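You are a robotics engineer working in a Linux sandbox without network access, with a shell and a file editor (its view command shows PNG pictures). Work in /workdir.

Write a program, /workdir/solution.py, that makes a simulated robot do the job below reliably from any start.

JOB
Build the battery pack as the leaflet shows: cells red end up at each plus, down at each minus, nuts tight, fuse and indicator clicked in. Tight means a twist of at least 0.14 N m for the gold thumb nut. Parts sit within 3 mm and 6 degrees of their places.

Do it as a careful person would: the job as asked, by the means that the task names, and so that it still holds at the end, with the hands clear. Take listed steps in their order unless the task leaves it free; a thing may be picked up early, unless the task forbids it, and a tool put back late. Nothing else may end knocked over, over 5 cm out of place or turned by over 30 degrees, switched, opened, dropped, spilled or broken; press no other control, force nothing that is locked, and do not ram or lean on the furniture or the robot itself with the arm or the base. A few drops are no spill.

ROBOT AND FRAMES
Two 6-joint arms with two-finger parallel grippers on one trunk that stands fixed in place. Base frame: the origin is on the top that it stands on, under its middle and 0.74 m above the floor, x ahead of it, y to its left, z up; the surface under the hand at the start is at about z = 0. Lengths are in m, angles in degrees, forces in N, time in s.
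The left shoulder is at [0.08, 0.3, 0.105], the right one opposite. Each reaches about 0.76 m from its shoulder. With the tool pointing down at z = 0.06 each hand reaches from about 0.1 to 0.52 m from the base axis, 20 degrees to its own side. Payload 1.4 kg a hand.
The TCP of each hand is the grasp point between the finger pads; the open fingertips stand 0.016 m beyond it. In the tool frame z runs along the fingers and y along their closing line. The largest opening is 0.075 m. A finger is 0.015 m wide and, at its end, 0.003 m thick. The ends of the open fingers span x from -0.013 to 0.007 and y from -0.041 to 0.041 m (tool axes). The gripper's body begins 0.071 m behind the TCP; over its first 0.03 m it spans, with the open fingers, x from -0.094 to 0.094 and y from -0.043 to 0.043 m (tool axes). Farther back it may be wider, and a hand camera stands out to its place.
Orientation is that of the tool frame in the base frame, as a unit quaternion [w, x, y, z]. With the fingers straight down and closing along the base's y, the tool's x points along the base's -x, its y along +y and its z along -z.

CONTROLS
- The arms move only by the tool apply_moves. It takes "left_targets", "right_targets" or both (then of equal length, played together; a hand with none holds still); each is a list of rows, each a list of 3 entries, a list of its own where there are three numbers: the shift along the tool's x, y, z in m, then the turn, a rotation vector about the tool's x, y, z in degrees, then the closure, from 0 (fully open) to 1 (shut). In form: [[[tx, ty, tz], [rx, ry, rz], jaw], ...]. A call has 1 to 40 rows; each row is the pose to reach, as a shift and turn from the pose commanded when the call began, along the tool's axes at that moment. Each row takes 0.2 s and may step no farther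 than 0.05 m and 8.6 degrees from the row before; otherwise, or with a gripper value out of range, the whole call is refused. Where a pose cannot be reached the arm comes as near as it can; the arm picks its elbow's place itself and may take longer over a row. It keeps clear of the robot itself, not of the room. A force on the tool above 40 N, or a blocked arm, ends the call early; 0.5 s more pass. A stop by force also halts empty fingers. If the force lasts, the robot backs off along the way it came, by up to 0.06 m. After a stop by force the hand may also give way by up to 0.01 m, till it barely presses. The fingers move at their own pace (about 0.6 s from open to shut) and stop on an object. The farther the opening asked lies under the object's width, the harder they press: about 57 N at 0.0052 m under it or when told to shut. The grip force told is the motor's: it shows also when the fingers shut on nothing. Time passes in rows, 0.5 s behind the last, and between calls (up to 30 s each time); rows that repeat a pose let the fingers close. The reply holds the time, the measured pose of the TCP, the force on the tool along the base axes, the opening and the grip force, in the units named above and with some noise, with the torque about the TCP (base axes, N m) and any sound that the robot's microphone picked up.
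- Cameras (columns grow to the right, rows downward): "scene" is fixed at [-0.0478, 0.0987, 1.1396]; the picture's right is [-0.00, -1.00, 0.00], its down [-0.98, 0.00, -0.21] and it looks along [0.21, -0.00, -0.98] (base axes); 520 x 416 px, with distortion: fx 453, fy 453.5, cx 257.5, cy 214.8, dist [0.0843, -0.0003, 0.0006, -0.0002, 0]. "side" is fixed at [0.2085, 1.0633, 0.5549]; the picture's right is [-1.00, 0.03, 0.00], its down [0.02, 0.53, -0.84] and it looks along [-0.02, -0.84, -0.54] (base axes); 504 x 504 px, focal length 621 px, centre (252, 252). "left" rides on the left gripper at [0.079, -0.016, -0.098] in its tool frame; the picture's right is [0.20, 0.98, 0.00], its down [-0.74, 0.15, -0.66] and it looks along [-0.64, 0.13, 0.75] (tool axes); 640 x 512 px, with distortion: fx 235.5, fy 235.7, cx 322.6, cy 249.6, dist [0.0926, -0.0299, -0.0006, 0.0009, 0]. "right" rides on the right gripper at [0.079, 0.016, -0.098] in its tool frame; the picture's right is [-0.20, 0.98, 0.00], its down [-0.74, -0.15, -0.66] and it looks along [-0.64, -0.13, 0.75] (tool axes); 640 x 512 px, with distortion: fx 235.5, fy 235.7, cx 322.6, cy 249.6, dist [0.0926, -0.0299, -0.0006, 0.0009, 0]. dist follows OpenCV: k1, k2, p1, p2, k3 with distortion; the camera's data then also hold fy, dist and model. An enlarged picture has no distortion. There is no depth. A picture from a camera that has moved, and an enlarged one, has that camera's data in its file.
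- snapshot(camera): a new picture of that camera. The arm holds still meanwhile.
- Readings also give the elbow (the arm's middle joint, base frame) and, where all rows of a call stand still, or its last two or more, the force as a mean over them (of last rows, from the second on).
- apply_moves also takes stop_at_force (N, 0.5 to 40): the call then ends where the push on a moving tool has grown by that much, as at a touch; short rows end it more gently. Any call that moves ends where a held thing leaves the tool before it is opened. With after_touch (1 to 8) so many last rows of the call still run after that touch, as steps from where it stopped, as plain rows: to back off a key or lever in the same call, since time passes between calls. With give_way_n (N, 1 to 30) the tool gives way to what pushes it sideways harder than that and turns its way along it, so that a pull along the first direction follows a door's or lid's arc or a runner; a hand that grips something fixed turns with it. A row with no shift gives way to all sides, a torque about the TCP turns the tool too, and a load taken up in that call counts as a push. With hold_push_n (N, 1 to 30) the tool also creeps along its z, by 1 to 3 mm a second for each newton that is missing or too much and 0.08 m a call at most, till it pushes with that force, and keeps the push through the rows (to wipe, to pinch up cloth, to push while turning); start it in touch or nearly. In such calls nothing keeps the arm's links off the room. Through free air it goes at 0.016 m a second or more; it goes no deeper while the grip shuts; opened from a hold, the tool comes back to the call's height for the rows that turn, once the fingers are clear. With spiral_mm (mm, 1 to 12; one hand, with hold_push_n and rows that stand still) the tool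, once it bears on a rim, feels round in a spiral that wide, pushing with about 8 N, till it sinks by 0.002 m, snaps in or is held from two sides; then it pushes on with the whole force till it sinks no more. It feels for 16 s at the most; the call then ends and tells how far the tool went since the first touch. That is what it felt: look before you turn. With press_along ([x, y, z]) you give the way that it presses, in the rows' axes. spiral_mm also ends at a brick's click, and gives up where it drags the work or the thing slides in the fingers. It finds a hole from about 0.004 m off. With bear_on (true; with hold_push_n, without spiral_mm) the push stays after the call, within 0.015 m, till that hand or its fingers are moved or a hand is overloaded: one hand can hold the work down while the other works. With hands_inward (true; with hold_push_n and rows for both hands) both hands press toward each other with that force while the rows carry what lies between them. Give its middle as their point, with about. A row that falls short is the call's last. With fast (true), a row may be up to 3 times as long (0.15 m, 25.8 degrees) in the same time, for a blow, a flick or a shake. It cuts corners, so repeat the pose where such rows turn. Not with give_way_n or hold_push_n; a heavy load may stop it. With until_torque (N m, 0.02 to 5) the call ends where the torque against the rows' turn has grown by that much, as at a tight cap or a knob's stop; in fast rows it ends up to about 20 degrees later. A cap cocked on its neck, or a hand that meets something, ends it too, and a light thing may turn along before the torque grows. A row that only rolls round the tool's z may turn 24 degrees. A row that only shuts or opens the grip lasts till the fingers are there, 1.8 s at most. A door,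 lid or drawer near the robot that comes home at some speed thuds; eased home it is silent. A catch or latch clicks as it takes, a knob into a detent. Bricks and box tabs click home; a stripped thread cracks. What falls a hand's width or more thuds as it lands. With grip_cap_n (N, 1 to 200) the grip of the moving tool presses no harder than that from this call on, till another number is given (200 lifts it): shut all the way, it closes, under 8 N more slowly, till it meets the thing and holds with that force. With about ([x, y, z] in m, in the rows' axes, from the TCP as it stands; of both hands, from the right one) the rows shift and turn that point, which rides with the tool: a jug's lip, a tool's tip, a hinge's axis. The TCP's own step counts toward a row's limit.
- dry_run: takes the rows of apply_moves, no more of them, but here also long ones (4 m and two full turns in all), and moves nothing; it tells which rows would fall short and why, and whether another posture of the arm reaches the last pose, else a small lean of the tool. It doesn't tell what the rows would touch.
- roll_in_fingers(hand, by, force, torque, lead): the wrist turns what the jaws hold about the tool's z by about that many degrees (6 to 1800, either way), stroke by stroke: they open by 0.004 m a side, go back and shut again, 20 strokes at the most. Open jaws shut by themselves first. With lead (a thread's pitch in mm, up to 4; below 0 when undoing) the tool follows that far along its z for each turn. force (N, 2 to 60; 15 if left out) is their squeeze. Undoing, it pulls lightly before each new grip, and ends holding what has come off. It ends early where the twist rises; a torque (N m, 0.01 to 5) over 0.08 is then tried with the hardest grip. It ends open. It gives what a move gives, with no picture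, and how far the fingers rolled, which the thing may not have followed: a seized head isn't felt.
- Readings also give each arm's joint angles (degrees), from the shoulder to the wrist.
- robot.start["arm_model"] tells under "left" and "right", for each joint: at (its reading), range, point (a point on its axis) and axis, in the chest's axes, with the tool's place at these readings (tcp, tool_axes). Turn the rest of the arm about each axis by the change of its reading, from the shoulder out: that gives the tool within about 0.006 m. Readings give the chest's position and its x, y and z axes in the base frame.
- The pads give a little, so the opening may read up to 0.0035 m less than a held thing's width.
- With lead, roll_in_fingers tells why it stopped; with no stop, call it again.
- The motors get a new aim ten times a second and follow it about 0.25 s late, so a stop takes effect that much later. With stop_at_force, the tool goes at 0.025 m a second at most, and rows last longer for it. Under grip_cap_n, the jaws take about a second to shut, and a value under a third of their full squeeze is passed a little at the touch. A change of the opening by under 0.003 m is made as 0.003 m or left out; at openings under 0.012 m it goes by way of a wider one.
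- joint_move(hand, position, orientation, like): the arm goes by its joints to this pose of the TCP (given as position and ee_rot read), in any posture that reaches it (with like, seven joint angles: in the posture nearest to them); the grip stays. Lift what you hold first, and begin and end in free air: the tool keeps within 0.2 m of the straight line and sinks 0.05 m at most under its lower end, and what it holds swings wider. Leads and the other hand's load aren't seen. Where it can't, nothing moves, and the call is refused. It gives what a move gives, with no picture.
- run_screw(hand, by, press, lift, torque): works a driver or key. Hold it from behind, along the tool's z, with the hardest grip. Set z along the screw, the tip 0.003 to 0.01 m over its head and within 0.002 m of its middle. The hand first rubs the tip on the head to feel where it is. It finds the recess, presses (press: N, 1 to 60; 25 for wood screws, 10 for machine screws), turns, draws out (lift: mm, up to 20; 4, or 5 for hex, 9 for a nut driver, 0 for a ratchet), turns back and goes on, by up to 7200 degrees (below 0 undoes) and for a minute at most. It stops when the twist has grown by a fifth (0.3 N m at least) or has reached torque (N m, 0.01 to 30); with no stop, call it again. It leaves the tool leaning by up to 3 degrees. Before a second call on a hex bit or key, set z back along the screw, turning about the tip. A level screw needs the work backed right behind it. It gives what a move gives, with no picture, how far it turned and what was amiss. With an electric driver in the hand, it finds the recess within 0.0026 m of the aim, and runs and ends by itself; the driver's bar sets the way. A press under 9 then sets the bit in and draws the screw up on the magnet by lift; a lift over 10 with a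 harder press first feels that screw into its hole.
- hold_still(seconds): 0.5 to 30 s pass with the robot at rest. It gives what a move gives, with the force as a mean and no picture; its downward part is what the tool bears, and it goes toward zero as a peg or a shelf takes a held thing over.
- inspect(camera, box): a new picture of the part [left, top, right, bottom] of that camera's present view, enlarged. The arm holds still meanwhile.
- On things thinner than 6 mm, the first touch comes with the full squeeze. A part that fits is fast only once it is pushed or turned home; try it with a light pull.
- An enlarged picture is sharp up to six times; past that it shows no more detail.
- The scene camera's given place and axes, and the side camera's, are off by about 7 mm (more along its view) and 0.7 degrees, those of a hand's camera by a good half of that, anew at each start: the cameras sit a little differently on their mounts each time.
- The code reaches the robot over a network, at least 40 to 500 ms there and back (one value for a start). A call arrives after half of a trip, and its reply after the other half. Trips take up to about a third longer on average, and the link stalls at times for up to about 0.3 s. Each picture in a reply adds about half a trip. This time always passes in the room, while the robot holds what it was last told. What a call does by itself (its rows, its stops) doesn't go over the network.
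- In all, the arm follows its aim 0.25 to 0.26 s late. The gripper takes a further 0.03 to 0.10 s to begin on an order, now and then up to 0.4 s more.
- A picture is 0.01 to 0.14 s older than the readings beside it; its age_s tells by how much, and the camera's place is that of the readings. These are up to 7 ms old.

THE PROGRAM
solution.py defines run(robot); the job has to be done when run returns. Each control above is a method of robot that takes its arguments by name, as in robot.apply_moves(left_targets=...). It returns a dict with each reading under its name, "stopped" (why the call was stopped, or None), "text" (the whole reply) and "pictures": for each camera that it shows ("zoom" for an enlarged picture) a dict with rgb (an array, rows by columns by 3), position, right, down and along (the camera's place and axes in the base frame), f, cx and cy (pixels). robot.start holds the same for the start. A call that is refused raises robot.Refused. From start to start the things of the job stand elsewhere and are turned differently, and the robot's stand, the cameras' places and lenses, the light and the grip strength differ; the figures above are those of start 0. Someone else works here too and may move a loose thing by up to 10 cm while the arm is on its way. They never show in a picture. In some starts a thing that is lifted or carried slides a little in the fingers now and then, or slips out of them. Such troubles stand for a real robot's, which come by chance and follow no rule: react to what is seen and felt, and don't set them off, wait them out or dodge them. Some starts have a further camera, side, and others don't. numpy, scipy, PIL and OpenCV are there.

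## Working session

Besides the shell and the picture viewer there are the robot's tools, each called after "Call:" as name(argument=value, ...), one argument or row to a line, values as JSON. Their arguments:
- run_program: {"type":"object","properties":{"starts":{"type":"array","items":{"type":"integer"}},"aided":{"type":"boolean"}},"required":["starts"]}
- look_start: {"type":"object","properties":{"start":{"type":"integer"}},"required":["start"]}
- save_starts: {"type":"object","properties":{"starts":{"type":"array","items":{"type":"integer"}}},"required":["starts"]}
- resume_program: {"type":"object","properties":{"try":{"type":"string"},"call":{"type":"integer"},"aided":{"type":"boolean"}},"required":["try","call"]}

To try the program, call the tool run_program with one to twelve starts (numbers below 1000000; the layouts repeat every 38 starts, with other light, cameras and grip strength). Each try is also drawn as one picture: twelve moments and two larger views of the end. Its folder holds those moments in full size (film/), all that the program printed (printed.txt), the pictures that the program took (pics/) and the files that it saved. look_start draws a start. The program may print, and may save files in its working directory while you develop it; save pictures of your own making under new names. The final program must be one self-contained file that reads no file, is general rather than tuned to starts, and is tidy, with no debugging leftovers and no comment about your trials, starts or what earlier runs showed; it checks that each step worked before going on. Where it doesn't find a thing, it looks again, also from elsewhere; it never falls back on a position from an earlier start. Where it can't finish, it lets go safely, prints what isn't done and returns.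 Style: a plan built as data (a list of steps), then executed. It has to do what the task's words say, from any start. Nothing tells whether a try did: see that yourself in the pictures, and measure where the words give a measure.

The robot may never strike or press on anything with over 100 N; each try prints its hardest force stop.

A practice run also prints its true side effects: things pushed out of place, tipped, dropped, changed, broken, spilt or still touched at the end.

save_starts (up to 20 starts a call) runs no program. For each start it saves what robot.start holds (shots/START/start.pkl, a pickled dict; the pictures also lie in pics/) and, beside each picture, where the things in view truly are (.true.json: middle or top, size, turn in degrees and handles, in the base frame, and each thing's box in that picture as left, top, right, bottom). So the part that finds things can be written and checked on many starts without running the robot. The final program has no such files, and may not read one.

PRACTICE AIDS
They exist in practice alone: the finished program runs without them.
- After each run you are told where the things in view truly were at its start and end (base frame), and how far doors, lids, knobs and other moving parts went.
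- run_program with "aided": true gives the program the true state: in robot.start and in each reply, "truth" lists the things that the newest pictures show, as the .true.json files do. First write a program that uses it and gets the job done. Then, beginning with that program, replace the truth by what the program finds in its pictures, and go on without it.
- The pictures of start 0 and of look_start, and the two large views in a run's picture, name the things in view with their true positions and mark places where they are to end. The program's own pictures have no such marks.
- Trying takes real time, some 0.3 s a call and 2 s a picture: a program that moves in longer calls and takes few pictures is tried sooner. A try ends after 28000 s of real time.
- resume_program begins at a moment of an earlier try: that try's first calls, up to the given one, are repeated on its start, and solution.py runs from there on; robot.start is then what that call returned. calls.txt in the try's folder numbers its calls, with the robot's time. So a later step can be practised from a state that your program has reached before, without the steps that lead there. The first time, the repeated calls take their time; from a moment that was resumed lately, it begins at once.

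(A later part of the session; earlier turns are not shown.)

```bash
cd /workdir; mkdir -p dev view; cat > dev/survey.py <<'E'
import json,pickle,sys,numpy as np
for s in range(40):
    try: d=pickle.load(open(f'shots/{s}/start.pkl','rb'))
    except: continue
    t=json.load(open(f'shots/{s}/pics/000_scene.true.json'))['things']
    p=d['pictures']['scene']
    print('==',s,list(d['pictures']),p['position'],p['along'],p['rgb'].shape,p['f'],d['left_position'],d['right_position'], d['arm_model']['left']['point'][1],d['chest position'])
    for x in t:
        print('   ',x['name'],x['centre'],x['size'],x['yaw'],x['tilt'],'' if 'box' in x else 'hid', {k:v for k,v in x.items() if k not in('name','centre','size','yaw','tilt','foot_top_z','box')} or '')
E
python3 dev/survey.py | head -150
```

```text
== 0 ['scene', 'right', 'left', 'side'] [-0.0478  0.0987  1.1396] [ 2.127e-01 -6.000e-04 -9.771e-01] (416, 520, 3) 453.0 [0.3978, 0.2957, 0.1154] [0.3984, -0.2956, 0.1204] [0.08, 0.2998, 0.0] [0.0001, 0.0001, 0.105]
    pack base [0.321, 0.236, 0.046] [0.196, 0.068, 0.092] 44.0 0  
    lithium cell [0.256, 0.032, 0.037] [0.018, 0.018, 0.065] -71.0 0  
    lithium cell [0.272, -0.017, 0.037] [0.018, 0.018, 0.065] -71.0 0  
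    lithium cell [0.289, -0.066, 0.037] [0.018, 0.018, 0.065] -71.0 0  
    lithium cell [0.307, 0.049, 0.037] [0.018, 0.018, 0.065] -71.0 0  
    lithium cell [0.323, 0.0, 0.037] [0.018, 0.018, 0.065] -71.0 0  
    lithium cell [0.34, -0.049, 0.037] [0.018, 0.018, 0.065] -71.0 0  
    spacer frame [0.343, 0.529, 0.02] [0.184, 0.03, 0.008] -98.0 0  
    contact bridge [0.412, 0.519, 0.021] [0.184, 0.03, 0.01] -98.0 0  
    gold thumb nut [0.132, 0.168, 0.007] [0.021, 0.021, 0.013] 106.0 0  
    gold thumb nut [0.179, -0.039, 0.007] [0.021, 0.021, 0.013] 81.0 0  
    plug-in fuse [0.184, 0.363, 0.005] [0.026, 0.01, 0.024] -141.0 88 hid 
    charge indicator [0.167, 0.26, 0.008] [0.036, 0.022, 0.02] 158.0 23  
    switch plate [0.37, -0.385, 0.021] [0.18, 0.04, 0.005] -90.0 0  
    plate rest [0.33, -0.385, 0.009] [0.14, 0.11, 0.018] -90.0 0  
    keypad board [0.29, -0.385, 0.027] [0.18, 0.04, 0.018] -90.0 0  
== 1 ['scene', 'right', 'left', 'side'] [ 0.4515 -0.2943  1.4034] [-0.1559  0.2085 -0.9655] (416, 520, 3) 563.2 [0.3964, 0.2959, 0.115] [0.3977, -0.2964, 0.1203] [0.08, 0.2998, 0.0] [0.0001, 0.0, 0.1051]
    pack base [0.248, 0.064, 0.046] [0.196, 0.068, 0.092] 57.0 0  
    lithium cell [0.314, -0.148, 0.033] [0.018, 0.018, 0.065] -176.0 0  
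    lithium cell [0.381, -0.167, 0.037] [0.018, 0.018, 0.065] -111.0 0  
    lithium cell [0.363, -0.216, 0.037] [0.018, 0.018, 0.065] -111.0 0  
    lithium cell [0.45, -0.138, 0.037] [0.018, 0.018, 0.065] -111.0 0  
    lithium cell [0.432, -0.186, 0.037] [0.018, 0.018, 0.065] -111.0 0  
    lithium cell [0.285, -0.35, 0.033] [0.018, 0.018, 0.065] 144.0 0  
    spacer frame [0.338, 0.285, 0.02] [0.184, 0.03, 0.008] -89.0 0  
    contact bridge [0.408, 0.287, 0.021] [0.184, 0.03, 0.01] -89.0 0  
    gold thumb nut [0.153, -0.095, 0.007] [0.021, 0.021, 0.013] -1.0 0  
    gold thumb nut [0.28, -0.238, 0.007] [0.021, 0.021, 0.013] -159.0 0  
    plug-in fuse [0.259, 0.351, 0.015] [0.026, 0.01, 0.024] -68.0 0  
    charge indicator [0.237, 0.219, 0.008] [0.036, 0.022, 0.02] -108.0 23  
    frame rest [0.373, 0.286, 0.008] [0.132, 0.104, 0.016] -89.0 0  
    cell block [0.406, -0.177, 0.008] [0.144, 0.088, 0.016] -111.0 0  
    fuse holder [0.269, 0.327, 0.005] [0.096, 0.032, 0.01] -68.0 0  
== 2 ['scene', 'right', 'left', 'side'] [0.0586 0.047  0.9946] [ 0.257  -0.0452 -0.9654] (416, 520, 3) 563.2 [0.3968, 0.2961, 0.1153] [0.3975, -0.2965, 0.1209] [0.08, 0.2998, 0.0] [0.0, 0.0001, 0.105]
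    pack base [0.356, 0.07, 0.046] [0.196, 0.068, 0.092] 4.0 0  
    lithium cell [0.268, -0.072, 0.033] [0.018, 0.018, 0.065] 95.0 0  
    lithium cell [0.347, -0.167, 0.037] [0.018, 0.018, 0.065] -75.0 0  
    lithium cell [0.361, -0.217, 0.037] [0.018, 0.018, 0.065] -75.0 0  
    lithium cell [0.386, -0.103, 0.037] [0.018, 0.018, 0.065] -75.0 0  
    lithium cell [0.399, -0.153, 0.037] [0.018, 0.018, 0.065] -75.0 0  
    lithium cell [0.413, -0.203, 0.037] [0.018, 0.018, 0.065] -75.0 0  
    spacer frame [0.353, 0.265, 0.02] [0.184, 0.03, 0.008] -98.0 0  
    contact bridge [0.422, 0.256, 0.021] [0.184, 0.03, 0.01] -98.0 0  
    gold thumb nut [0.261, -0.224, 0.007] [0.021, 0.021, 0.013] -92.0 0  
    gold thumb nut [0.123, -0.186, 0.007] [0.021, 0.021, 0.013] 115.0 0  
    plug-in fuse [0.203, 0.304, 0.005] [0.026, 0.01, 0.024] -86.0 88  
    charge indicator [0.159, 0.135, 0.008] [0.036, 0.022, 0.02] 114.0 23  
    frame rest [0.388, 0.26, 0.008] [0.132, 0.104, 0.016] -98.0 0  
    cell block [0.373, -0.16, 0.008] [0.144, 0.088, 0.016] -75.0 0  
    fuse holder [0.255, 0.225, 0.005] [0.096, 0.032, 0.01] -90.0 0  
== 3 ['scene', 'right', 'left', 'side'] [0.1359 0.0561 1.5721] [ 0.1596  0.1521 -0.9754] (416, 520, 3) 563.2 [0.3971, 0.296, 0.1154] [0.3977, -0.2958, 0.1207] [0.08, 0.2998, 0.0] [-0.0, -0.0001, 0.105]
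    pack base [0.301, 0.452, 0.046] [0.196, 0.068, 0.092] -28.0 0  
    lithium cell [0.316, 0.317, 0.037] [0.018, 0.018, 0.065] -79.0 0  
    lithium cell [0.327, 0.266, 0.037] [0.018, 0.018, 0.065] -79.0 0  
    lithium cell [0.337, 0.215, 0.037] [0.018, 0.018, 0.065] -79.0 0  
    lithium cell [0.369, 0.327, 0.037] [0.018, 0.018, 0.065] -79.0 0  
    lithium cell [0.379, 0.276, 0.037] [0.018, 0.018, 0.065] -79.0 0  
    lithium cell [0.39, 0.225, 0.037] [0.018, 0.018, 0.065] -79.0 0  
    spacer frame [0.316, 0.742, 0.02] [0.184, 0.03, 0.008] -84.0 0  
    contact bridge [0.386, 0.75, 0.021] [0.184, 0.03, 0.01] -84.0 0  
    gold thumb nut [0.224, 0.33, 0.007] [0.021, 0.021, 0.013] -104.0 0 hid 
    gold thumb nut [0.226, 0.126, 0.007] [0.021, 0.021, 0.013] 67.0 0  
    plug-in fuse [0.138, 0.683, 0.005] [0.026, 0.01, 0.024] 108.0 88  
    charge indicator [0.1, 0.603, 0.008] [0.036, 0.022, 0.02] -108.0 23  
    cell block [0.353, 0.271, 0.008] [0.144, 0.088, 0.016] -79.0 0  
    switch plate [0.37, -0.185, 0.021] [0.18, 0.04, 0.005] -90.0 0  
    plate rest [0.33, -0.185, 0.009] [0.14, 0.11, 0.018] -90.0 0  
== 4 ['scene', 'right', 'left', 'side'] [ 0.0809 -0.2422  1.0073] [ 0.2449  0.2559 -0.9352] (416, 520, 3) 546.5 [0.3967, 0.2955, 0.1153] [0.3981, -0.2965, 0.1205] [0.08, 0.2998, 0.0] [-0.0002, 0.0001, 0.105]
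    pack base [0.264, 0.012, 0.046] [0.196, 0.068, 0.092] 93.0 0  
    lithium cell [0.353, -0.147, 0.037] [0.018, 0.018, 0.065] -65.0 0  
    lithium cell [0.375, -0.194, 0.037] [0.018, 0.018, 0.065] -65.0 0  
    lithium cell [0.397, -0.242, 0.037] [0.018, 0.018, 0.065] -65.0 0  
    lithium cell [0.402, -0.125, 0.037] [0.018, 0.018, 0.065] -65.0 0  
    lithium cell [0.424, -0.172, 0.037] [0.018, 0.018, 0.065] -65.0 0  
    lithium cell [0.446, -0.219, 0.037] [0.018, 0.018, 0.065] -65.0 0  
    spacer frame [0.382, 0.33, 0.02] [0.184, 0.03, 0.008] -100.0 0  
    contact bridge [0.451, 0.318, 0.021] [0.184, 0.03, 0.01] -100.0 0  
    gold thumb nut [0.186, 0.005, 0.007] [0.021, 0.021, 0.013] 18.0 0  
    gold thumb nut [0.182, -0.107, 0.007] [0.021, 0.021, 0.013] -96.0 0  
    plug-in fuse [0.234, 0.372, 0.005] [0.026, 0.01, 0.024] 91.0 88  
    charge indicator [0.308, 0.294, 0.008] [0.036, 0.022, 0.02] -123.0 23  
    frame rest [0.417, 0.324, 0.008] [0.132, 0.104, 0.016] -100.0 0  
    cell block [0.4, -0.183, 0.008] [0.144, 0.088, 0.016] -65.0 0  
    fuse holder [0.255, 0.275, 0.005] [0.096, 0.032, 0.01] -90.0 0  
== 5 ['scene', 'right', 'left', 'side'] [-0.1313  0.0093  1.0264] [ 0.3297 -0.0476 -0.9429] (416, 520, 3) 456.4 [0.3973, 0.2956, 0.1144] [0.399, -0.2964, 0.1205] [0.08, 0.2998, 0.0] [-0.0001, 0.0002, 0.1051]
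    pack base [0.312, -0.031, 0.046] [0.196, 0.068, 0.092] 4.0 0  
    lithium cell [0.398, -0.216, 0.037] [0.018, 0.018, 0.065] -108.0 0  
    lithium cell [0.382, -0.265, 0.037] [0.018, 0.018, 0.065] -108.0 0  
    lithium cell [0.365, -0.315, 0.037] [0.018, 0.018, 0.065] -108.0 0  
    lithium cell [0.449, -0.233, 0.037] [0.018, 0.018, 0.065] -108.0 0  
    lithium cell [0.433, -0.282, 0.037] [0.018, 0.018, 0.065] -108.0 0  
    lithium cell [0.416, -0.332, 0.037] [0.018, 0.018, 0.065] -108.0 0  
    spacer frame [0.315, 0.242, 0.02] [0.184, 0.03, 0.008] -89.0 0  
    contact bridge [0.385, 0.242, 0.021] [0.184, 0.03, 0.01] -89.0 0  
    gold thumb nut [0.091, -0.169, 0.007] [0.021, 0.021, 0.013] -29.0 0  
    gold thumb nut [0.289, -0.341, 0.007] [0.021, 0.021, 0.013] -22.0 0  
    plug-in fuse [0.191, 0.302, 0.005] [0.026, 0.01, 0.024] 178.0 88  
    charge indicator [0.092, 0.164, 0.008] [0.036, 0.022, 0.02] -146.0 23  
    cell block [0.407, -0.274, 0.008] [0.144, 0.088, 0.016] -108.0 0  
    frame rest [0.35, 0.242, 0.008] [0.132, 0.104, 0.016] -89.0 0  
    fuse holder [0.255, 0.175, 0.005] [0.096, 0.032, 0.01] -90.0 0  
== 6 ['scene', 'right', 'left', 'side'] [0.058  0.0077 1.0272] [ 0.2309 -0.1197 -0.9656] (416, 520, 3) 461.0 [0.3975, 0.2956, 0.1085] [0.397, -0.2961, 0.1207] [0.08, 0.2998, 0.0] [-0.0, -0.0001, 0.105]
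    pack base [0.33, -0.052, 0.046] [0.196, 0.068, 0.092] -84.0 0  
    lithium cell [0.384, -0.262, 0.037] [0.018, 0.018, 0.065] -82.0 0  
    lithium cell [0.391, -0.313, 0.037] [0.018, 0.018, 0.065] -82.0 0  
    lithium cell [0.399, -0.365, 0.037] [0.018, 0.018, 0.065] -82.0 0  
    lithium cell [0.437, -0.254, 0.037] [0.018, 0.018, 0.065] -82.0 0  
    lithium cell [0.445, -0.305, 0.037] [0.018, 0.018, 0.065] -82.0 0  
    lithium cell [0.296, -0.389, 0.033] [0.018, 0.018, 0.065] -160.0 0 hid 
    spacer frame [0.353, 0.261, 0.02] [0.184, 0.03, 0.008] -122.0 0  
    contact bridge [0.413, 0.224, 0.021] [0.184, 0.03, 0.01] -122.0 0  
    gold thumb nut [0.263, -0.2, 0.007] [0.021, 0.021, 0.013] -103.0 0  
    gold thumb nut [0.13, -0.279, 0.007] [0.021, 0.021, 0.013] -98.0 0  
    plug-in fuse [0.193, 0.186, 0.005] [0.026, 0.01, 0.024] -175.0 88  
    charge indicator [0.132, 0.18, 0.008] [0.036, 0.022, 0.02] 135.0 23  
    cell block [0.418, -0.309, 0.008] [0.144, 0.088, 0.016] -82.0 0  
    frame rest [0.383, 0.242, 0.008] [0.132, 0.104, 0.016] -122.0 0  
    fuse holder [0.255, 0.175, 0.005] [0.096, 0.032, 0.01] -90.0 0  
== 7 ['scene', 'right', 'left', 'side'] [-0.0079 -0.1201  0.9699] [ 0.2481  0.0814 -0.9653] (416, 520, 3) 463.6 [0.3974, 0.2962, 0.1199] [0.3961, -0.2959, 0.1247] [0.08, 0.2998, 0.0] [0.0, 0.0, 0.1052]
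    pack base [0.268, 0.024, 0.046] [0.196, 0.068, 0.092] 3.0 0  
    lithium cell [0.355, -0.056, 0.037] [0.018, 0.018, 0.065] -96.0 0  
    lithium cell [0.349, -0.107, 0.037] [0.018, 0.018, 0.065] -96.0 0  
    lithium cell [0.344, -0.159, 0.037] [0.018, 0.018, 0.065] -96.0 0  
    lithium cell [0.409, -0.062, 0.037] [0.018, 0.018, 0.065] -96.0 0  
    lithium cell [0.403, -0.113, 0.037] [0.018, 0.018, 0.065] -96.0 0  
    lithium cell [0.397, -0.165, 0.037] [0.018, 0.018, 0.065] -96.0 0  
    spacer frame [0.266, 0.238, 0.02] [0.184, 0.03, 0.008] -99.0 0  
    contact bridge [0.335, 0.226, 0.021] [0.184, 0.03, 0.01] -99.0 0  
    gold thumb nut [0.202, -0.166, 0.007] [0.021, 0.021, 0.013] 174.0 0  
    gold thumb nut [0.255, -0.172, 0.007] [0.021, 0.021, 0.013] -100.0 0  
    plug-in fuse [0.154, 0.246, 0.005] [0.026, 0.01, 0.024] 79.0 88  
    charge indicator [0.142, 0.108, 0.008] [0.036, 0.022, 0.02] -84.0 23  
    frame rest [0.3, 0.232, 0.008] [0.132, 0.104, 0.016] -99.0 0  
    cell block [0.376, -0.11, 0.008] [0.144, 0.088, 0.016] -96.0 0  
    fuse holder [0.205, 0.225, 0.005] [0.096, 0.032, 0.01] -90.0 0  
== 8 ['scene', 'right', 'left', 'side'] [ 0.4233 -0.1579  1.1265] [-0.1042 -0.1661 -0.9806] (416, 520, 3) 398.0 [0.3971, 0.296, 0.1153] [0.1883, -0.6286, 0.1187] [0.08, 0.2998, 0.0] [-0.0001, -0.0, 0.105]
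    pack base [0.355, -0.228, 0.046] [0.196, 0.068, 0.092] -130.0 0  
    lithium cell [0.201, -0.367, 0.033] [0.018, 0.018, 0.065] 69.0 0  
    lithium cell [0.338, -0.475, 0.037] [0.018, 0.018, 0.065] -90.0 0  
    lithium cell [0.308, -0.592, 0.033] [0.018, 0.018, 0.065] 93.0 0  
    lithium cell [0.297, -0.394, 0.033] [0.018, 0.018, 0.065] 126.0 0  
    lithium cell [0.392, -0.475, 0.037] [0.018, 0.018, 0.065] -90.0 0  
    lithium cell [0.491, -0.551, 0.033] [0.018, 0.018, 0.065] -34.0 0  
    spacer frame [0.332, 0.026, 0.02] [0.184, 0.03, 0.008] -88.0 0  
    contact bridge [0.402, 0.028, 0.021] [0.184, 0.03, 0.01] -88.0 0  
    gold thumb nut [0.176, -0.44, 0.007] [0.021, 0.021, 0.013] 128.0 0  
    gold thumb nut [0.123, -0.5, 0.007] [0.021, 0.021, 0.013] -122.0 0  
    plug-in fuse [0.203, -0.075, 0.005] [0.026, 0.01, 0.024] -23.0 88  
    charge indicator [0.122, -0.042, 0.008] [0.036, 0.022, 0.02] 169.0 23  Traceback (most recent call last):
  File "/workdir/dev/survey.py", line 9, in <module>
    print('   ',x['name'],x['centre'],x['size'],x['yaw'],x['tilt'],'' if 'box' in x else 'hid', {k:v for k,v in x.items() if k not in('name','centre','size','yaw','tilt','foot_top_z','box')} or '')
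    ~~~~~^^^^^^^^^^^^^^^^^^^^^^^^^^^^^^^^^^^^^^^^^^^^^^^^^^^^^^^^^^^^^^^^^^^^^^^^^^^^^^^^^^^^^^^^^^^^^^^^^^^^^^^^^^^^^^^^^^^^^^^^^^^^^^^^^^^^^^^^^^^^^^^^^^^^^^^^^^^^^^^^^^^^^^^^^^^^^^^^^^^^^^^^^^^^
BrokenPipeError: [Errno 32] Broken pipe
```

```bash
cd /workdir; python3 -c "import matplotlib; print(matplotlib.__version__)"; pip list 2>/dev/null | head -40; cat > dev/survey2.py <<'E'
import json,pickle,sys,numpy as np,cv2
W=400;H=260
sheet=np.full((H*8,W*5,3),255,np.uint8)
col={'pack base':(0,0,0),'lithium cell':(160,160,0),'spacer frame':(0,200,230),'contact bridge':(120,120,120),'gold thumb nut':(0,140,200),'plug-in fuse':(0,80,255),'charge indicator':(255,0,0)}
for s in range(40):
    d=pickle.load(open(f'shots/{s}/start.pkl','rb'))
    t=json.load(open(f'shots/{s}/pics/000_scene.true.json'))['things']
    ox,oy=(s%5)*W,(s//5)*H
    def P(x,y): return (int(ox+W/2-y*220),int(oy+H-60-x*220))
    cv2.rectangle(sheet,(ox,oy),(ox+W,oy+H),(200,200,200))
    cv2.putText(sheet,str(s)+(' side' if 'side' in d['pictures'] else ''),(ox+5,oy+20),0,0.6,(0,0,0),1)
    for h in('left','right'):
        p=d['arm_model'][h]['point'][0]; cv2.circle(sheet,P(p[0],p[1]),8,(0,0,255),1)
        q=d[h+'_position']; cv2.line(sheet,P(p[0],p[1]),P(q[0],q[1]),(200,200,255),1)
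    for x in t:
        c=np.array(x['centre'][:2]);a=np.radians(x['yaw']);u=np.array([np.cos(a),np.sin(a)]);v=np.array([-u[1],u[0]])
        pts=[P(*(c+u*x['size'][0]/2*i+v*x['size'][1]/2*j)) for i,j in((1,1),(1,-1),(-1,-1),(-1,1))]
        if x['name'] in col: cv2.fillPoly(sheet,[np.array(pts)],col[x['name']])
        else: cv2.polylines(sheet,[np.array(pts)],True,(0,150,0))
        if x['name']=='pack base': cv2.circle(sheet,P(*(c+u*0.09)),3,(0,0,255),-1)
    names={}
    for x in t: names[x['name']]=names.get(x['name'],0)+1
    g=lambda n:[x for x in t if x['name']==n]
    print(s,'side' in d['pictures'],'base',g('pack base')[0]['centre'][:2],g('pack base')[0]['yaw'],'cells',[(int(x['tilt'])) for x in g('lithium cell')],'fuse',[(x['tilt'],x['centre'][2]) for x in g('plug-in fuse')],'ind',[(x['tilt'],x['centre'][2]) for x in g('charge indicator')],'nut',[x['tilt'] for x in g('gold thumb nut')], d['left_position'][:2],d['right_position'][:2],set(x['tilt'] for x in g('spacer frame')+g('contact bridge')))
cv2.imwrite('view/layouts.png',sheet)
E
python3 dev/survey2.py
```

```text
0 True base [0.321, 0.236] 44.0 cells [0, 0, 0, 0, 0, 0] fuse [(88, 0.005)] ind [(23, 0.008)] nut [0, 0] [0.3978, 0.2957] [0.3984, -0.2956] {0}
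1 True base [0.248, 0.064] 57.0 cells [0, 0, 0, 0, 0, 0] fuse [(0, 0.015)] ind [(23, 0.008)] nut [0, 0] [0.3964, 0.2959] [0.3977, -0.2964] {0}
2 True base [0.356, 0.07] 4.0 cells [0, 0, 0, 0, 0, 0] fuse [(88, 0.005)] ind [(23, 0.008)] nut [0, 0] [0.3968, 0.2961] [0.3975, -0.2965] {0}
3 True base [0.301, 0.452] -28.0 cells [0, 0, 0, 0, 0, 0] fuse [(88, 0.005)] ind [(23, 0.008)] nut [0, 0] [0.3971, 0.296] [0.3977, -0.2958] {0}
4 True base [0.264, 0.012] 93.0 cells [0, 0, 0, 0, 0, 0] fuse [(88, 0.005)] ind [(23, 0.008)] nut [0, 0] [0.3967, 0.2955] [0.3981, -0.2965] {0}
5 True base [0.312, -0.031] 4.0 cells [0, 0, 0, 0, 0, 0] fuse [(88, 0.005)] ind [(23, 0.008)] nut [0, 0] [0.3973, 0.2956] [0.399, -0.2964] {0}
6 True base [0.33, -0.052] -84.0 cells [0, 0, 0, 0, 0, 0] fuse [(88, 0.005)] ind [(23, 0.008)] nut [0, 0] [0.3975, 0.2956] [0.397, -0.2961] {0}
7 True base [0.268, 0.024] 3.0 cells [0, 0, 0, 0, 0, 0] fuse [(88, 0.005)] ind [(23, 0.008)] nut [0, 0] [0.3974, 0.2962] [0.3961, -0.2959] {0}
8 True base [0.355, -0.228] -130.0 cells [0, 0, 0, 0, 0, 0] fuse [(88, 0.005)] ind [(23, 0.008)] nut [0, 0] [0.3971, 0.296] [0.1883, -0.6286] {0}
9 True base [0.307, 0.094] 136.0 cells [0, 0, 0, 0, 0, 0] fuse [(88, 0.005)] ind [(23, 0.008)] nut [0, 0] [0.3967, 0.2962] [0.3976, -0.296] {0}
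10 True base [0.272, 0.079] -44.0 cells [0, 0, 0, 0, 0, 0] fuse [(88, 0.005)] ind [(24, 0.011)] nut [0, 0] [0.3976, 0.2963] [0.3994, -0.2962] {0}
11 True base [0.335, -0.055] -76.0 cells [0, 0, 0, 0, 0, 0] fuse [(88, 0.005)] ind [(23, 0.008)] nut [0, 0] [0.3937, 0.2957] [0.3985, -0.296] {0}
12 True base [0.363, -0.17] -55.0 cells [0, 0, 0, 0, 0, 0] fuse [(88, 0.005)] ind [(23, 0.008)] nut [0, 0] [0.3973, 0.2957] [0.397, -0.2961] {0}
13 True base [0.344, 0.052] 121.0 cells [0, 0, 0, 0, 0, 0] fuse [(88, 0.005)] ind [(23, 0.008)] nut [0, 0] [0.3965, 0.296] [0.3974, -0.2962] {0}
14 True base [0.363, 0.174] -70.0 cells [0, 0, 0, 0, 0, 0] fuse [(88, 0.005)] ind [(23, 0.008)] nut [0, 0] [0.3965, 0.296] [0.3973, -0.296] {0}
15 True base [0.337, 0.039] -131.0 cells [0, 0, 0, 0, 0, 0] fuse [(88, 0.005)] ind [(23, 0.008)] nut [0, 0] [0.3936, 0.2963] [0.398, -0.296] {0}
16 True base [0.258, 0.107] -161.0 cells [0, 0, 0, 0, 0, 0] fuse [(88, 0.005)] ind [(23, 0.008)] nut [0, 0] [0.3974, 0.2953] [0.3974, -0.2956] {0}
17 True base [0.368, 0.165] -86.0 cells [0, 0, 0, 0, 0, 0] fuse [(88, 0.005)] ind [(23, 0.008)] nut [0, 0] [0.3974, 0.296] [0.3972, -0.2958] {0}
18 True base [0.278, 0.014] -174.0 cells [0, 0, 0, 0, 0, 0] fuse [(88, 0.005)] ind [(23, 0.008)] nut [0, 0] [0.3962, 0.2961] [0.3977, -0.2954] {0}
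19 True base [0.215, -0.005] -87.0 cells [0, 0, 0, 0, 0, 0] fuse [(0, 0.015)] ind [(23, 0.008)] nut [0, 0] [0.3965, 0.2955] [0.3986, -0.2955] {0}
20 True base [0.294, 0.045] -170.0 cells [0, 0, 0, 0, 0, 0] fuse [(88, 0.005)] ind [(23, 0.008)] nut [0, 0] [0.3987, 0.2959] [0.3974, -0.2968] {0}
21 True base [0.27, 0.081] 102.0 cells [0, 0, 0, 0, 0, 0] fuse [(88, 0.005)] ind [(23, 0.008)] nut [0, 0] [0.3974, 0.3] [0.3955, -0.2962] {0}
22 True base [0.2, 0.068] -156.0 cells [0, 0, 0, 0, 0, 0] fuse [(88, 0.005)] ind [(23, 0.008)] nut [0, 0] [0.394, 0.2959] [0.3988, -0.2959] {0}
23 True base [0.355, -0.024] -109.0 cells [0, 0, 0, 0, 0, 0] fuse [(88, 0.005)] ind [(23, 0.008)] nut [0, 0] [0.3975, 0.2958] [0.3973, -0.2958] {0}
24 True base [0.296, 0.081] -35.0 cells [0, 0, 0, 0, 0, 0] fuse [(0, 0.015)] ind [(20, 0.011)] nut [0, 0] [0.3962, 0.2963] [0.3968, -0.2962] {0}
25 True base [0.293, 0.027] -97.0 cells [0, 0, 0, 0, 0, 0] fuse [(88, 0.005)] ind [(23, 0.008)] nut [0, 0] [0.3954, 0.2961] [0.3972, -0.2956] {0}
26 True base [0.322, 0.217] 74.0 cells [0, 0, 0, 0, 0, 0] fuse [(88, 0.005)] ind [(23, 0.008)] nut [0, 0] [0.3991, 0.2957] [0.3977, -0.2959] {0}
27 True base [0.278, 0.049] 24.0 cells [0, 0, 0, 0, 0, 0] fuse [(88, 0.005)] ind [(23, 0.008)] nut [0, 0] [0.398, 0.2966] [0.3982, -0.2951] {0}
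28 True base [0.301, 0.049] -20.0 cells [0, 0, 0, 0, 0, 0] fuse [(88, 0.005)] ind [(23, 0.008)] nut [0, 0] [0.3981, 0.2961] [0.3986, -0.2963] {0}
29 True base [0.268, 0.016] 102.0 cells [0, 0, 0, 0, 0, 0] fuse [(88, 0.005)] ind [(23, 0.008)] nut [0, 0] [0.3959, 0.296] [0.3974, -0.2966] {0}
30 True base [0.33, 0.632] 3.0 cells [0, 0, 0, 0, 0, 0] fuse [(88, 0.005)] ind [(23, 0.008)] nut [0, 0] [0.3966, 0.2962] [0.3979, -0.2959] {0}
31 True base [0.181, 0.008] -50.0 cells [0, 0, 0, 0, 0, 0] fuse [(88, 0.005)] ind [(23, 0.008)] nut [0, 0] [0.3972, 0.2961] [0.3959, -0.2957] {0}
32 True base [0.229, 0.158] 8.0 cells [0, 0, 0, 0, 0, 0] fuse [(88, 0.005)] ind [(23, 0.008)] nut [0, 0] [0.398, 0.2956] [0.3969, -0.2965] {0}
33 True base [0.289, 0.449] 8.0 cells [0, 0, 0, 0, 0, 0] fuse [(88, 0.005)] ind [(23, 0.008)] nut [0, 0] [0.3961, 0.2961] [0.3976, -0.2954] {0}
34 True base [0.308, -0.047] 177.0 cells [0, 0, 0, 0, 0, 0] fuse [(88, 0.005)] ind [(19, 0.011)] nut [0, 0] [0.3968, 0.2957] [0.3977, -0.2957] {0}
35 True base [0.25, 0.053] -152.0 cells [0, 0, 0, 0, 0, 0] fuse [(88, 0.005)] ind [(23, 0.008)] nut [0, 0] [0.3969, 0.2954] [0.397, -0.2959] {0}
36 True base [0.31, 0.038] 36.0 cells [0, 0, 0, 0, 0, 0] fuse [(88, 0.005)] ind [(23, 0.008)] nut [0, 0] [0.3946, 0.2959] [0.3975, -0.2963] {0}
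37 True base [0.18, 0.055] -99.0 cells [0, 0, 0, 0, 0, 0] fuse [(88, 0.005)] ind [(23, 0.008)] nut [0, 0] [0.3981, 0.2956] [0.3976, -0.2963] {0}
38 True base [0.321, 0.236] 44.0 cells [0, 0, 0, 0, 0, 0] fuse [(88, 0.005)] ind [(23, 0.008)] nut [0, 0] [0.3979, 0.2957] [0.3987, -0.2959] {0}
39 True base [0.248, 0.064] 57.0 cells [0, 0, 0, 0, 0, 0] fuse [(0, 0.015)] ind [(23, 0.008)] nut [0, 0] [0.3967, 0.2959] [0.3976, -0.296] {0}Traceback (most recent call last):
  File "<string>", line 1, in <module>
    import matplotlib; print(matplotlib.__version__)
    ^^^^^^^^^^^^^^^^^
ModuleNotFoundError: No module named 'matplotlib'
```

View /workdir/view/layouts.png

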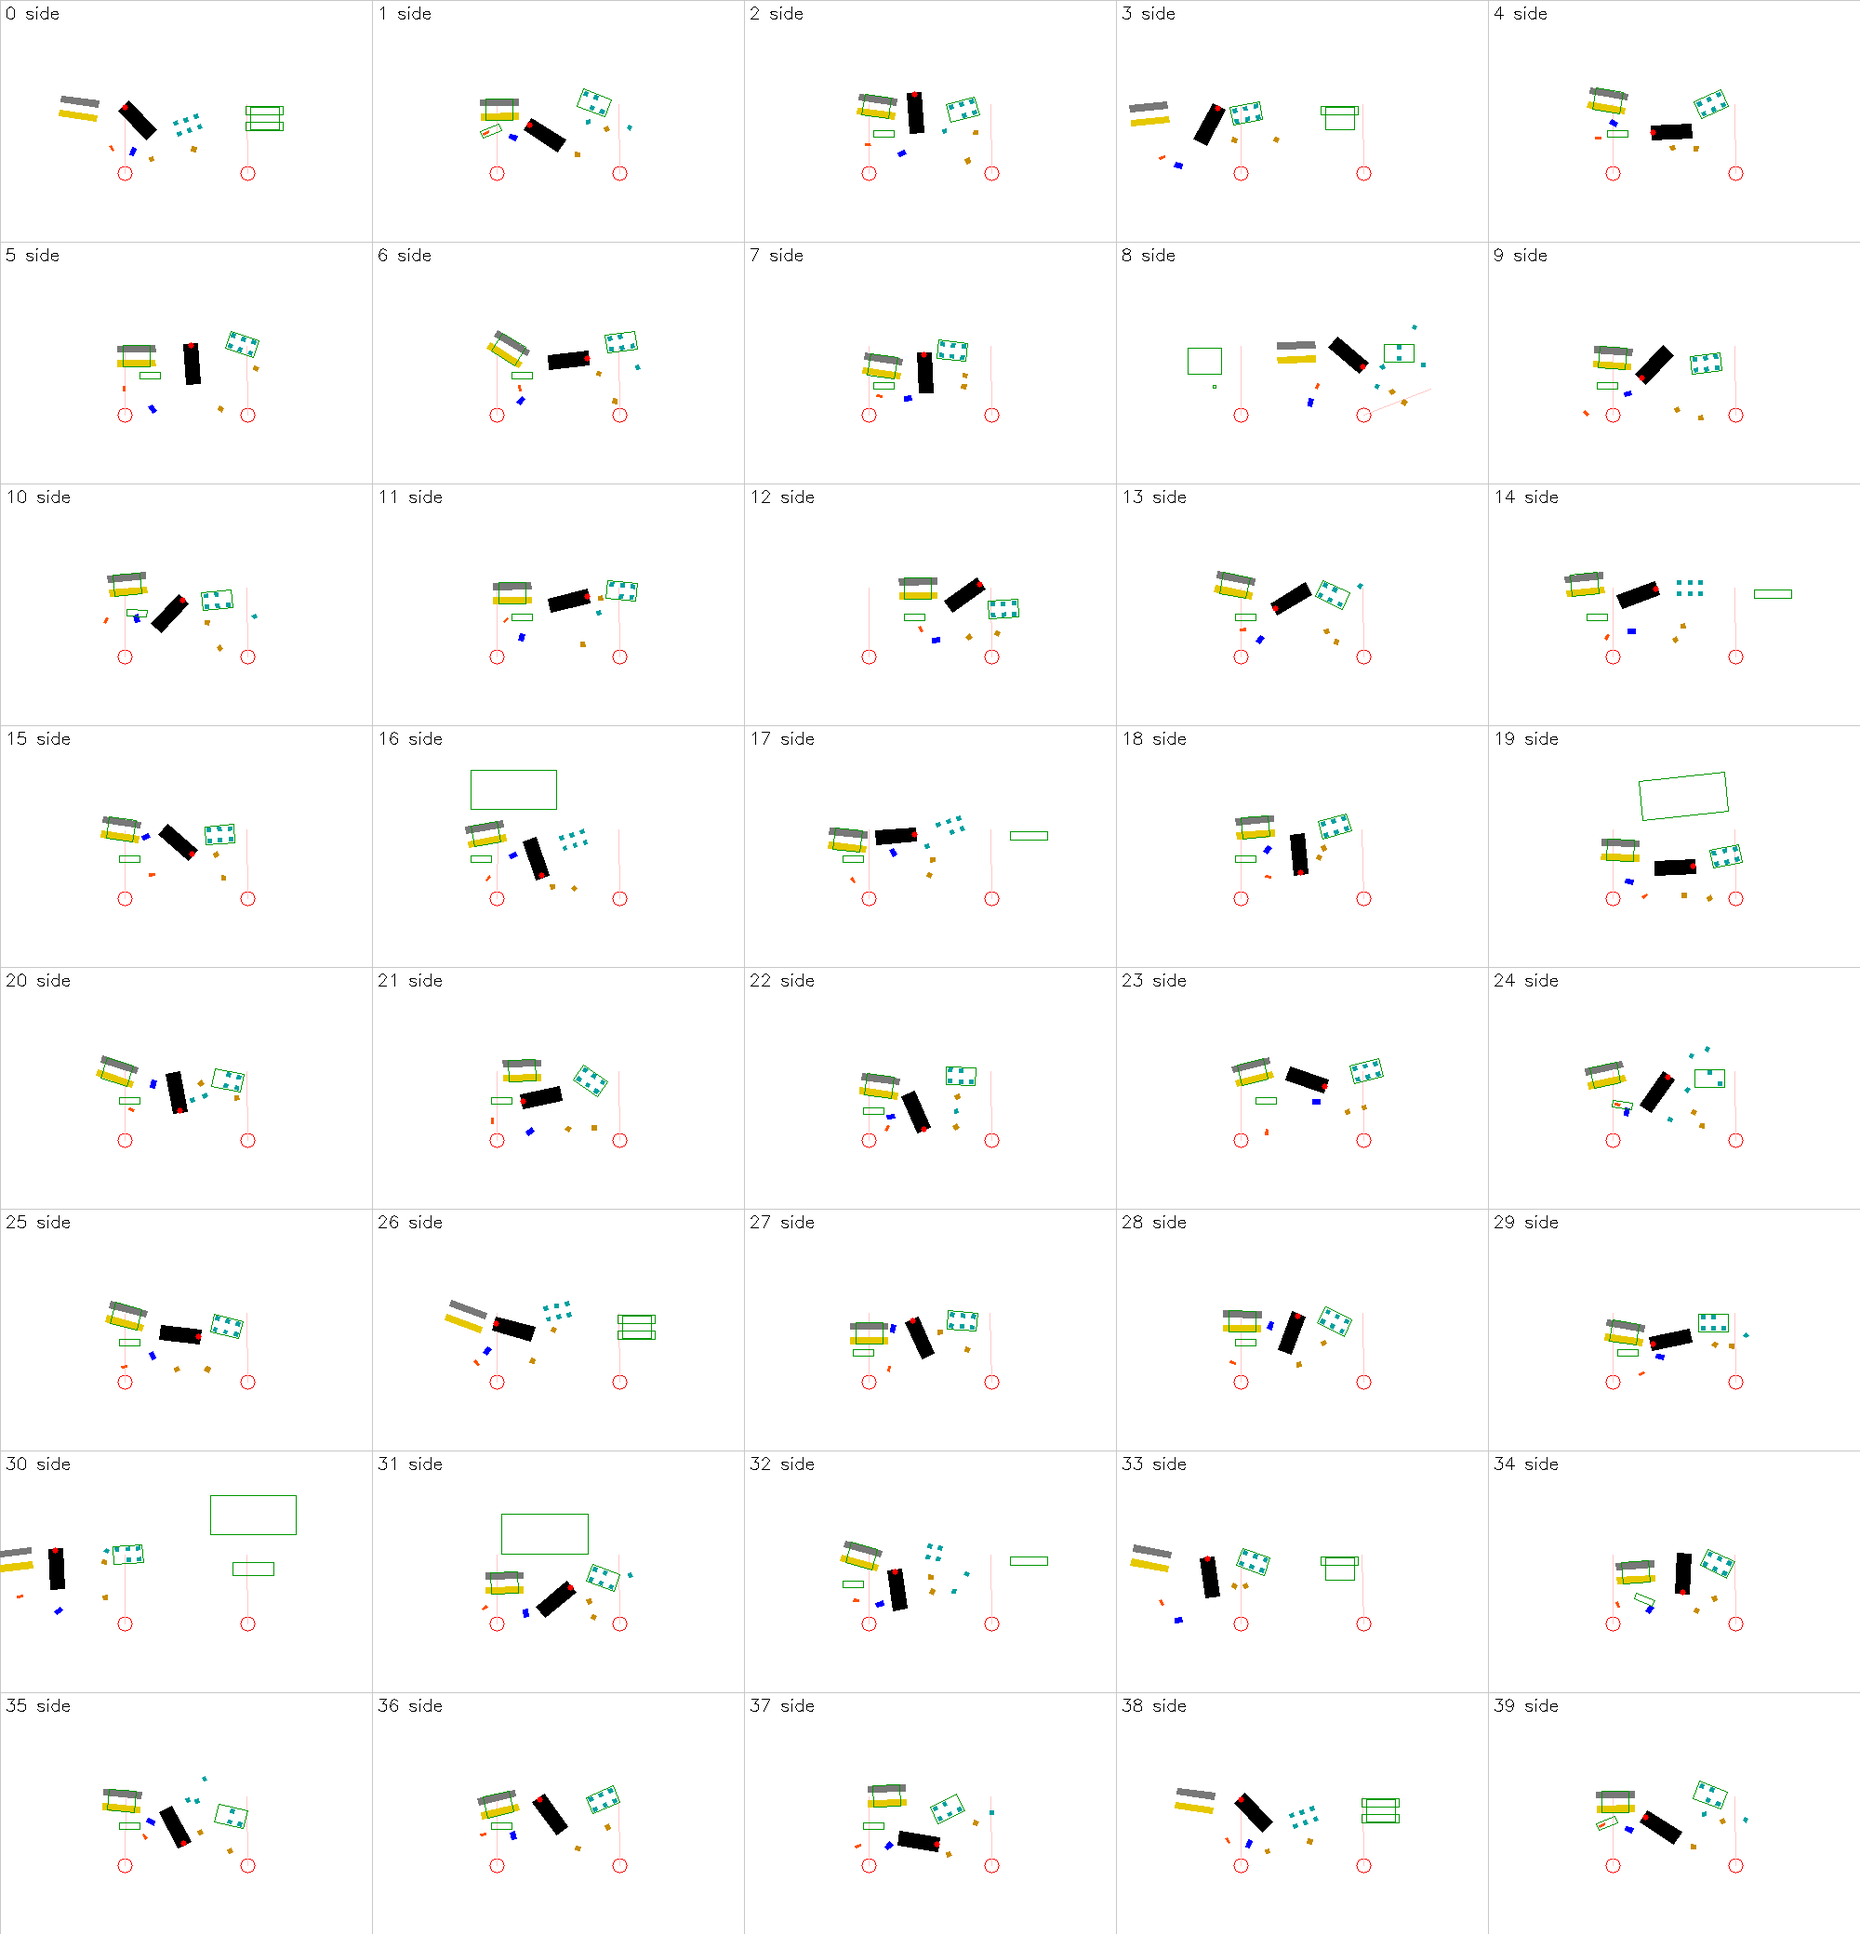

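```bash
cd /workdir; cat > solution.py <<'E'
import numpy as np, cv2, pickle
def run(robot):
    print([m for m in dir(robot) if not m.startswith('_')])
    r=robot.apply_moves(left_targets=[[[0.012*i,0.025*i,-0.02*i],[0,0,0],0] for i in range(1,9)])
    print(r['text']); print(r.keys(), r['pictures'].keys())
    def z(cam,box,name):
        r=robot.inspect(camera=cam,box=box)
        p=r['pictures']['zoom']
        print(name,{a:(b if a!='rgb' else b.shape) for a,b in p.items()}, r['t'])
        cv2.imwrite(name+'.png',p['rgb'][:,:,::-1])
    z('scene',[115,0,325,130],'leaf')
    z('scene',[115,0,225,65],'leaf1')
    z('scene',[215,0,325,65],'leaf2')
    z('scene',[115,55,225,125],'leaf3')
    z('scene',[215,55,325,125],'leaf4')
    z('scene',[155,125,245,215],'base')
    z('side',[90,190,240,310],'base_side')
    z('side',[230,220,300,330],'small_side')
    z('side',[10,320,230,470],'frames_side')
    z('side',[145,135,235,220],'cells_side')
E
```

```text
(no output)
```

Call:
run_program(
  starts=[0],
  aided=true,
)

```text
start 0: the program crashed; ended at 2 s after 2 calls; force stops 0; side effects: none; picture: runs/004_start0/film.png
truly, at the start (base frame, m): pack base middle [0.321, 0.236, 0.046], turned 44.0 degrees; lithium cell middle [0.256, 0.032, 0.037], turned -71.0 degrees; lithium cell middle [0.272, -0.017, 0.037], turned -71.0 degrees; lithium cell middle [0.289, -0.066, 0.037], turned -71.0 degrees; lithium cell middle [0.307, 0.049, 0.037], turned -71.0 degrees; lithium cell middle [0.323, 0.0, 0.037], turned -71.0 degrees; lithium cell middle [0.34, -0.049, 0.037], turned -71.0 degrees; spacer frame middle [0.343, 0.529, 0.02], turned -98.0 degrees; contact bridge middle [0.412, 0.519, 0.021], turned -98.0 degrees; gold thumb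 nut middle [0.132, 0.168, 0.007], turned 106.0 degrees; gold thumb nut middle [0.179, -0.039, 0.007], turned 81.0 degrees; plug-in fuse middle [0.184, 0.363, 0.005], turned -141.0 degrees; charge indicator middle [0.167, 0.26, 0.008], turned 158.0 degrees; switch plate middle [0.37, -0.385, 0.021], turned -90.0 degrees; plate rest middle [0.33, -0.385, 0.009], turned -90.0 degrees; keypad board middle [0.29, -0.385, 0.027], turned -90.0 degrees
truly, at the end (base frame, m): pack base middle [0.321, 0.236, 0.046], turned 44.0 degrees; lithium cell middle [0.256, 0.032, 0.037], turned -71.0 degrees; lithium cell middle [0.272, -0.017, 0.037], turned -71.0 degrees; lithium cell middle [0.289, -0.066, 0.037], turned -71.0 degrees; lithium cell middle [0.307, 0.049, 0.037], turned -71.0 degrees; lithium cell middle [0.323, 0.0, 0.037], turned -71.0 degrees; lithium cell middle [0.34, -0.049, 0.037], turned -71.0 degrees; spacer frame middle [0.343, 0.529, 0.02], turned -98.0 degrees; contact bridge middle [0.412, 0.519, 0.021], turned -98.0 degrees; gold thumb nut middle [0.132, 0.168, 0.007], turned 106.0 degrees; gold thumb nut middle [0.179, -0.039, 0.007], turned 81.0 degrees; plug-in fuse middle [0.184, 0.363, 0.005], turned -141.0 degrees; charge indicator middle [0.167, 0.26, 0.008], turned 158.0 degrees; switch plate middle [0.37, -0.385, 0.021], turned -90.0 degrees; plate rest middle [0.33, -0.385, 0.009], turned -90.0 degrees; keypad board middle [0.29, -0.385, 0.027], turned -90.0 degrees
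['Refused', 'start']
t: 1.2
left_position: [0.3717, 0.3538, 0.1561]
left_ee_rot: [-0.007, -0.001, 1.0, -0.003]
left_force: [0.8, -0.6, -1.3]
left_torque: [0.03, -0.01, 0.01]
left_gripper_width: 0.0751
left_grip_force: 0.3
left_joint angles: [-8.7, 21.1, 0.0, 72.5, 87.2, 89.8, -8.6]
left_elbow: [0.174, 0.317, 0.351]
left hand out of reach, approached as far as the arm can: row 3 (row 3: joint 4 at its end (1 is at the shoulder); short by 0.024 m and 0.0 degrees)
right_position: [0.3985, -0.2953, 0.1203]
right_ee_rot: [-0.011, 0.002, 1.0, 0.003]
right_force: [-0.1, 0.6, 0.5]
right_torque: [0.02, 0.0, -0.02]
right_gripper_width: 0.0751
right_grip_force: 0.0
right_joint angles: [0.5, 26.1, 0.0, 73.7, 81.5, 89.7, 0.7]
right_elbow: [0.196, -0.299, 0.3419]
left joints allow a turn about the tool's z of: [110.0, -130.0]
chest position: [0.0001, 0.0001, 0.105]
chest axes: [[1.0, 0.0, 0.0], [0.0, 1.0, 0.0], [0.0, 0.0, 1.0]]
dict_keys(['stopped', 'text', 't', 'left_position', 'left_ee_rot', 'left_force', 'left_torque', 'left_gripper_width', 'left_grip_force', 'left_joint angles', 'left_elbow', 'left hand out of reach, approached as far as the arm can', 'right_position', 'right_ee_rot', 'right_force', 'right_torque', 'right_gripper_width', 'right_grip_force', 'right_joint angles', 'right_elbow', "left joints allow a turn about the tool's z of", 'chest position', 'chest axes', 'truth', 'pictures']) dict_keys([])
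Traceback (most recent call last):
  File "solution.py", line 11, in run
    z('scene',[115,0,325,130],'leaf')
    ~^^^^^^^^^^^^^^^^^^^^^^^^^^^^^^^^
  File "solution.py", line 9, in z
    print(name,{a:(b if a!='rgb' else b.shape) for a,b in p.items()}, r['t'])
                                                                      ~^^^^^
KeyError: 't'
```

```bash
cd /workdir; cat > solution.py <<'E'
import numpy as np, cv2, pickle
def run(robot):
    r=robot.apply_moves(left_targets=[[[0.02*i,0.035*i,-0.002*i],[0,0,-4*i],0] for i in range(1,9)])
    print(r['text'])
    def z(cam,box,name):
        r=robot.inspect(camera=cam,box=box)
        p=r['pictures']['zoom']
        print(name,{a:(b if a!='rgb' else b.shape) for a,b in p.items()}, r.keys())
        cv2.imwrite(name+'.png',p['rgb'][:,:,::-1])
    z('scene',[115,0,325,130],'leaf')
    z('scene',[115,0,225,65],'leaf1')
    z('scene',[215,0,325,65],'leaf2')
    z('scene',[115,55,225,125],'leaf3')
    z('scene',[215,55,325,125],'leaf4')
    z('scene',[155,125,245,215],'base')
    z('side',[90,190,240,310],'base_side')
    z('side',[230,220,300,330],'small_side')
    z('side',[10,320,230,470],'frames_side')
    z('side',[145,135,235,220],'cells_side')
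E
```

```text
(no output)
```

Call:
run_program(
  starts=[0],
)

```text
start 0: the program ran to its end; ended at 6 s after 11 calls; force stops 0; side effects: none; picture: runs/005_start0/film.png
truly, at the start (base frame, m): pack base middle [0.321, 0.236, 0.046], turned 44.0 degrees; lithium cell middle [0.256, 0.032, 0.037], turned -71.0 degrees; lithium cell middle [0.272, -0.017, 0.037], turned -71.0 degrees; lithium cell middle [0.289, -0.066, 0.037], turned -71.0 degrees; lithium cell middle [0.307, 0.049, 0.037], turned -71.0 degrees; lithium cell middle [0.323, 0.0, 0.037], turned -71.0 degrees; lithium cell middle [0.34, -0.049, 0.037], turned -71.0 degrees; spacer frame middle [0.343, 0.529, 0.02], turned -98.0 degrees; contact bridge middle [0.412, 0.519, 0.021], turned -98.0 degrees; gold thumb nut middle [0.132, 0.168, 0.007], turned 106.0 degrees; gold thumb nut middle [0.179, -0.039, 0.007], turned 81.0 degrees; plug-in fuse middle [0.184, 0.363, 0.005], turned -141.0 degrees; charge indicator middle [0.167, 0.26, 0.008], turned 158.0 degrees; switch plate middle [0.37, -0.385, 0.021], turned -90.0 degrees; plate rest middle [0.33, -0.385, 0.009], turned -90.0 degrees; keypad board middle [0.29, -0.385, 0.027], turned -90.0 degrees
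truly, at the end (base frame, m): pack base middle [0.321, 0.236, 0.046], turned 44.0 degrees; lithium cell middle [0.256, 0.032, 0.037], turned -71.0 degrees; lithium cell middle [0.272, -0.017, 0.037], turned -71.0 degrees; lithium cell middle [0.289, -0.066, 0.037], turned -71.0 degrees; lithium cell middle [0.307, 0.049, 0.037], turned -71.0 degrees; lithium cell middle [0.323, 0.0, 0.037], turned -71.0 degrees; lithium cell middle [0.34, -0.049, 0.037], turned -71.0 degrees; spacer frame middle [0.343, 0.529, 0.02], turned -98.0 degrees; contact bridge middle [0.412, 0.519, 0.021], turned -98.0 degrees; gold thumb nut middle [0.132, 0.168, 0.007], turned 106.0 degrees; gold thumb nut middle [0.179, -0.039, 0.007], turned 81.0 degrees; plug-in fuse middle [0.184, 0.363, 0.005], turned -141.0 degrees; charge indicator middle [0.167, 0.26, 0.008], turned 158.0 degrees; switch plate middle [0.37, -0.385, 0.021], turned -90.0 degrees; fuse holder middle [0.255, 0.475, 0.005], turned -90.0 degrees; plate rest middle [0.33, -0.385, 0.009], turned -90.0 degrees
87,  1.1396]), 'right': array([-0.0031, -1.    ,  0.    ]), 'down': array([-0.9771,  0.003 , -0.2127]), 'along': array([ 2.127e-01, -6.000e-04, -9.771e-01]), 'f': 2165.9, 'cx': 673.6, 'cy': 798.4, 'age_s': 0.047, 'rgb': (417, 520, 3)} dict_keys(['stopped', 'text', '4.78 times; it has an f, cx and cy of its own', 'pictures'])
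leaf4 {'position': array([-0.0478,  0.0987,  1.1396]), 'right': array([-0.0031, -1.    ,  0.    ]), 'down': array([-0.9771,  0.003 , -0.2127]), 'along': array([ 2.127e-01, -6.000e-04, -9.771e-01]), 'f': 2149.9, 'cx': 201.0, 'cy': 795.5, 'age_s': 0.084, 'rgb': (417, 520, 3)} dict_keys(['stopped', 'text', '4.75 times; it has an f, cx and cy of its own', 'pictures'])
base {'position': array([-0.0478,  0.0987,  1.1396]), 'right': array([-0.0031, -1.    ,  0.    ]), 'down': array([-0.9771,  0.003 , -0.2127]), 'along': array([ 2.127e-01, -6.000e-04, -9.771e-01]), 'f': 2109.7, 'cx': 526.4, 'cy': 416.5, 'age_s': 0.055, 'rgb': (417, 520, 3)} dict_keys(['stopped', 'text', '4.66 times; it has an f, cx and cy of its own', 'pictures'])
base_side {'position': array([0.2085, 1.0633, 0.5549]), 'right': array([-0.9996,  0.0284,  0.    ]), 'down': array([ 0.0152,  0.5348, -0.8448]), 'along': array([-0.024 , -0.8445, -0.535 ]), 'f': 2086.9, 'cx': 544.3, 'cy': 258.7, 'age_s': 0.035, 'rgb': (504, 504, 3)} dict_keys(['stopped', 'text', '3.36 times; it has an f, cx and cy of its own', 'pictures'])
small_side {'position': array([0.2085, 1.0633, 0.5549]), 'right': array([-0.9996,  0.0284,  0.    ]), 'down': array([ 0.0152,  0.5348, -0.8448]), 'along': array([-0.024 , -0.8445, -0.535 ]), 'f': 2845.8, 'cx': 192.4, 'cy': 146.6, 'age_s': 0.036, 'rgb': (504, 504, 3)} dict_keys(['stopped', 'text', '4.58 times; it has an f, cx and cy of its own', 'pictures'])
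frames_side {'position': array([0.2085, 1.0633, 0.5549]), 'right': array([-0.9996,  0.0284,  0.    ]), 'down': array([ 0.0152,  0.5348, -0.8448]), 'along': array([-0.024 , -0.8445, -0.535 ]), 'f': 1422.9, 'cx': 554.4, 'cy': -73.3, 'age_s': 0.085, 'rgb': (504, 504, 3)} dict_keys(['stopped', 'text', '2.29 times; it has an f, cx and cy of its own', 'pictures'])
cells_side {'position': array([0.2085, 1.0633, 0.5549]), 'right': array([-0.9996,  0.0284,  0.    ]), 'down': array([ 0.0152,  0.5348, -0.8448]), 'along': array([-0.024 , -0.8445, -0.535 ]), 'f': 3478.2, 'cx': 599.2, 'cy': 669.2, 'age_s': 0.056, 'rgb': (504, 504, 3)} dict_keys(['stopped', 'text', '5.60 times; it has an f, cx and cy of its own', 'pictures'])
```

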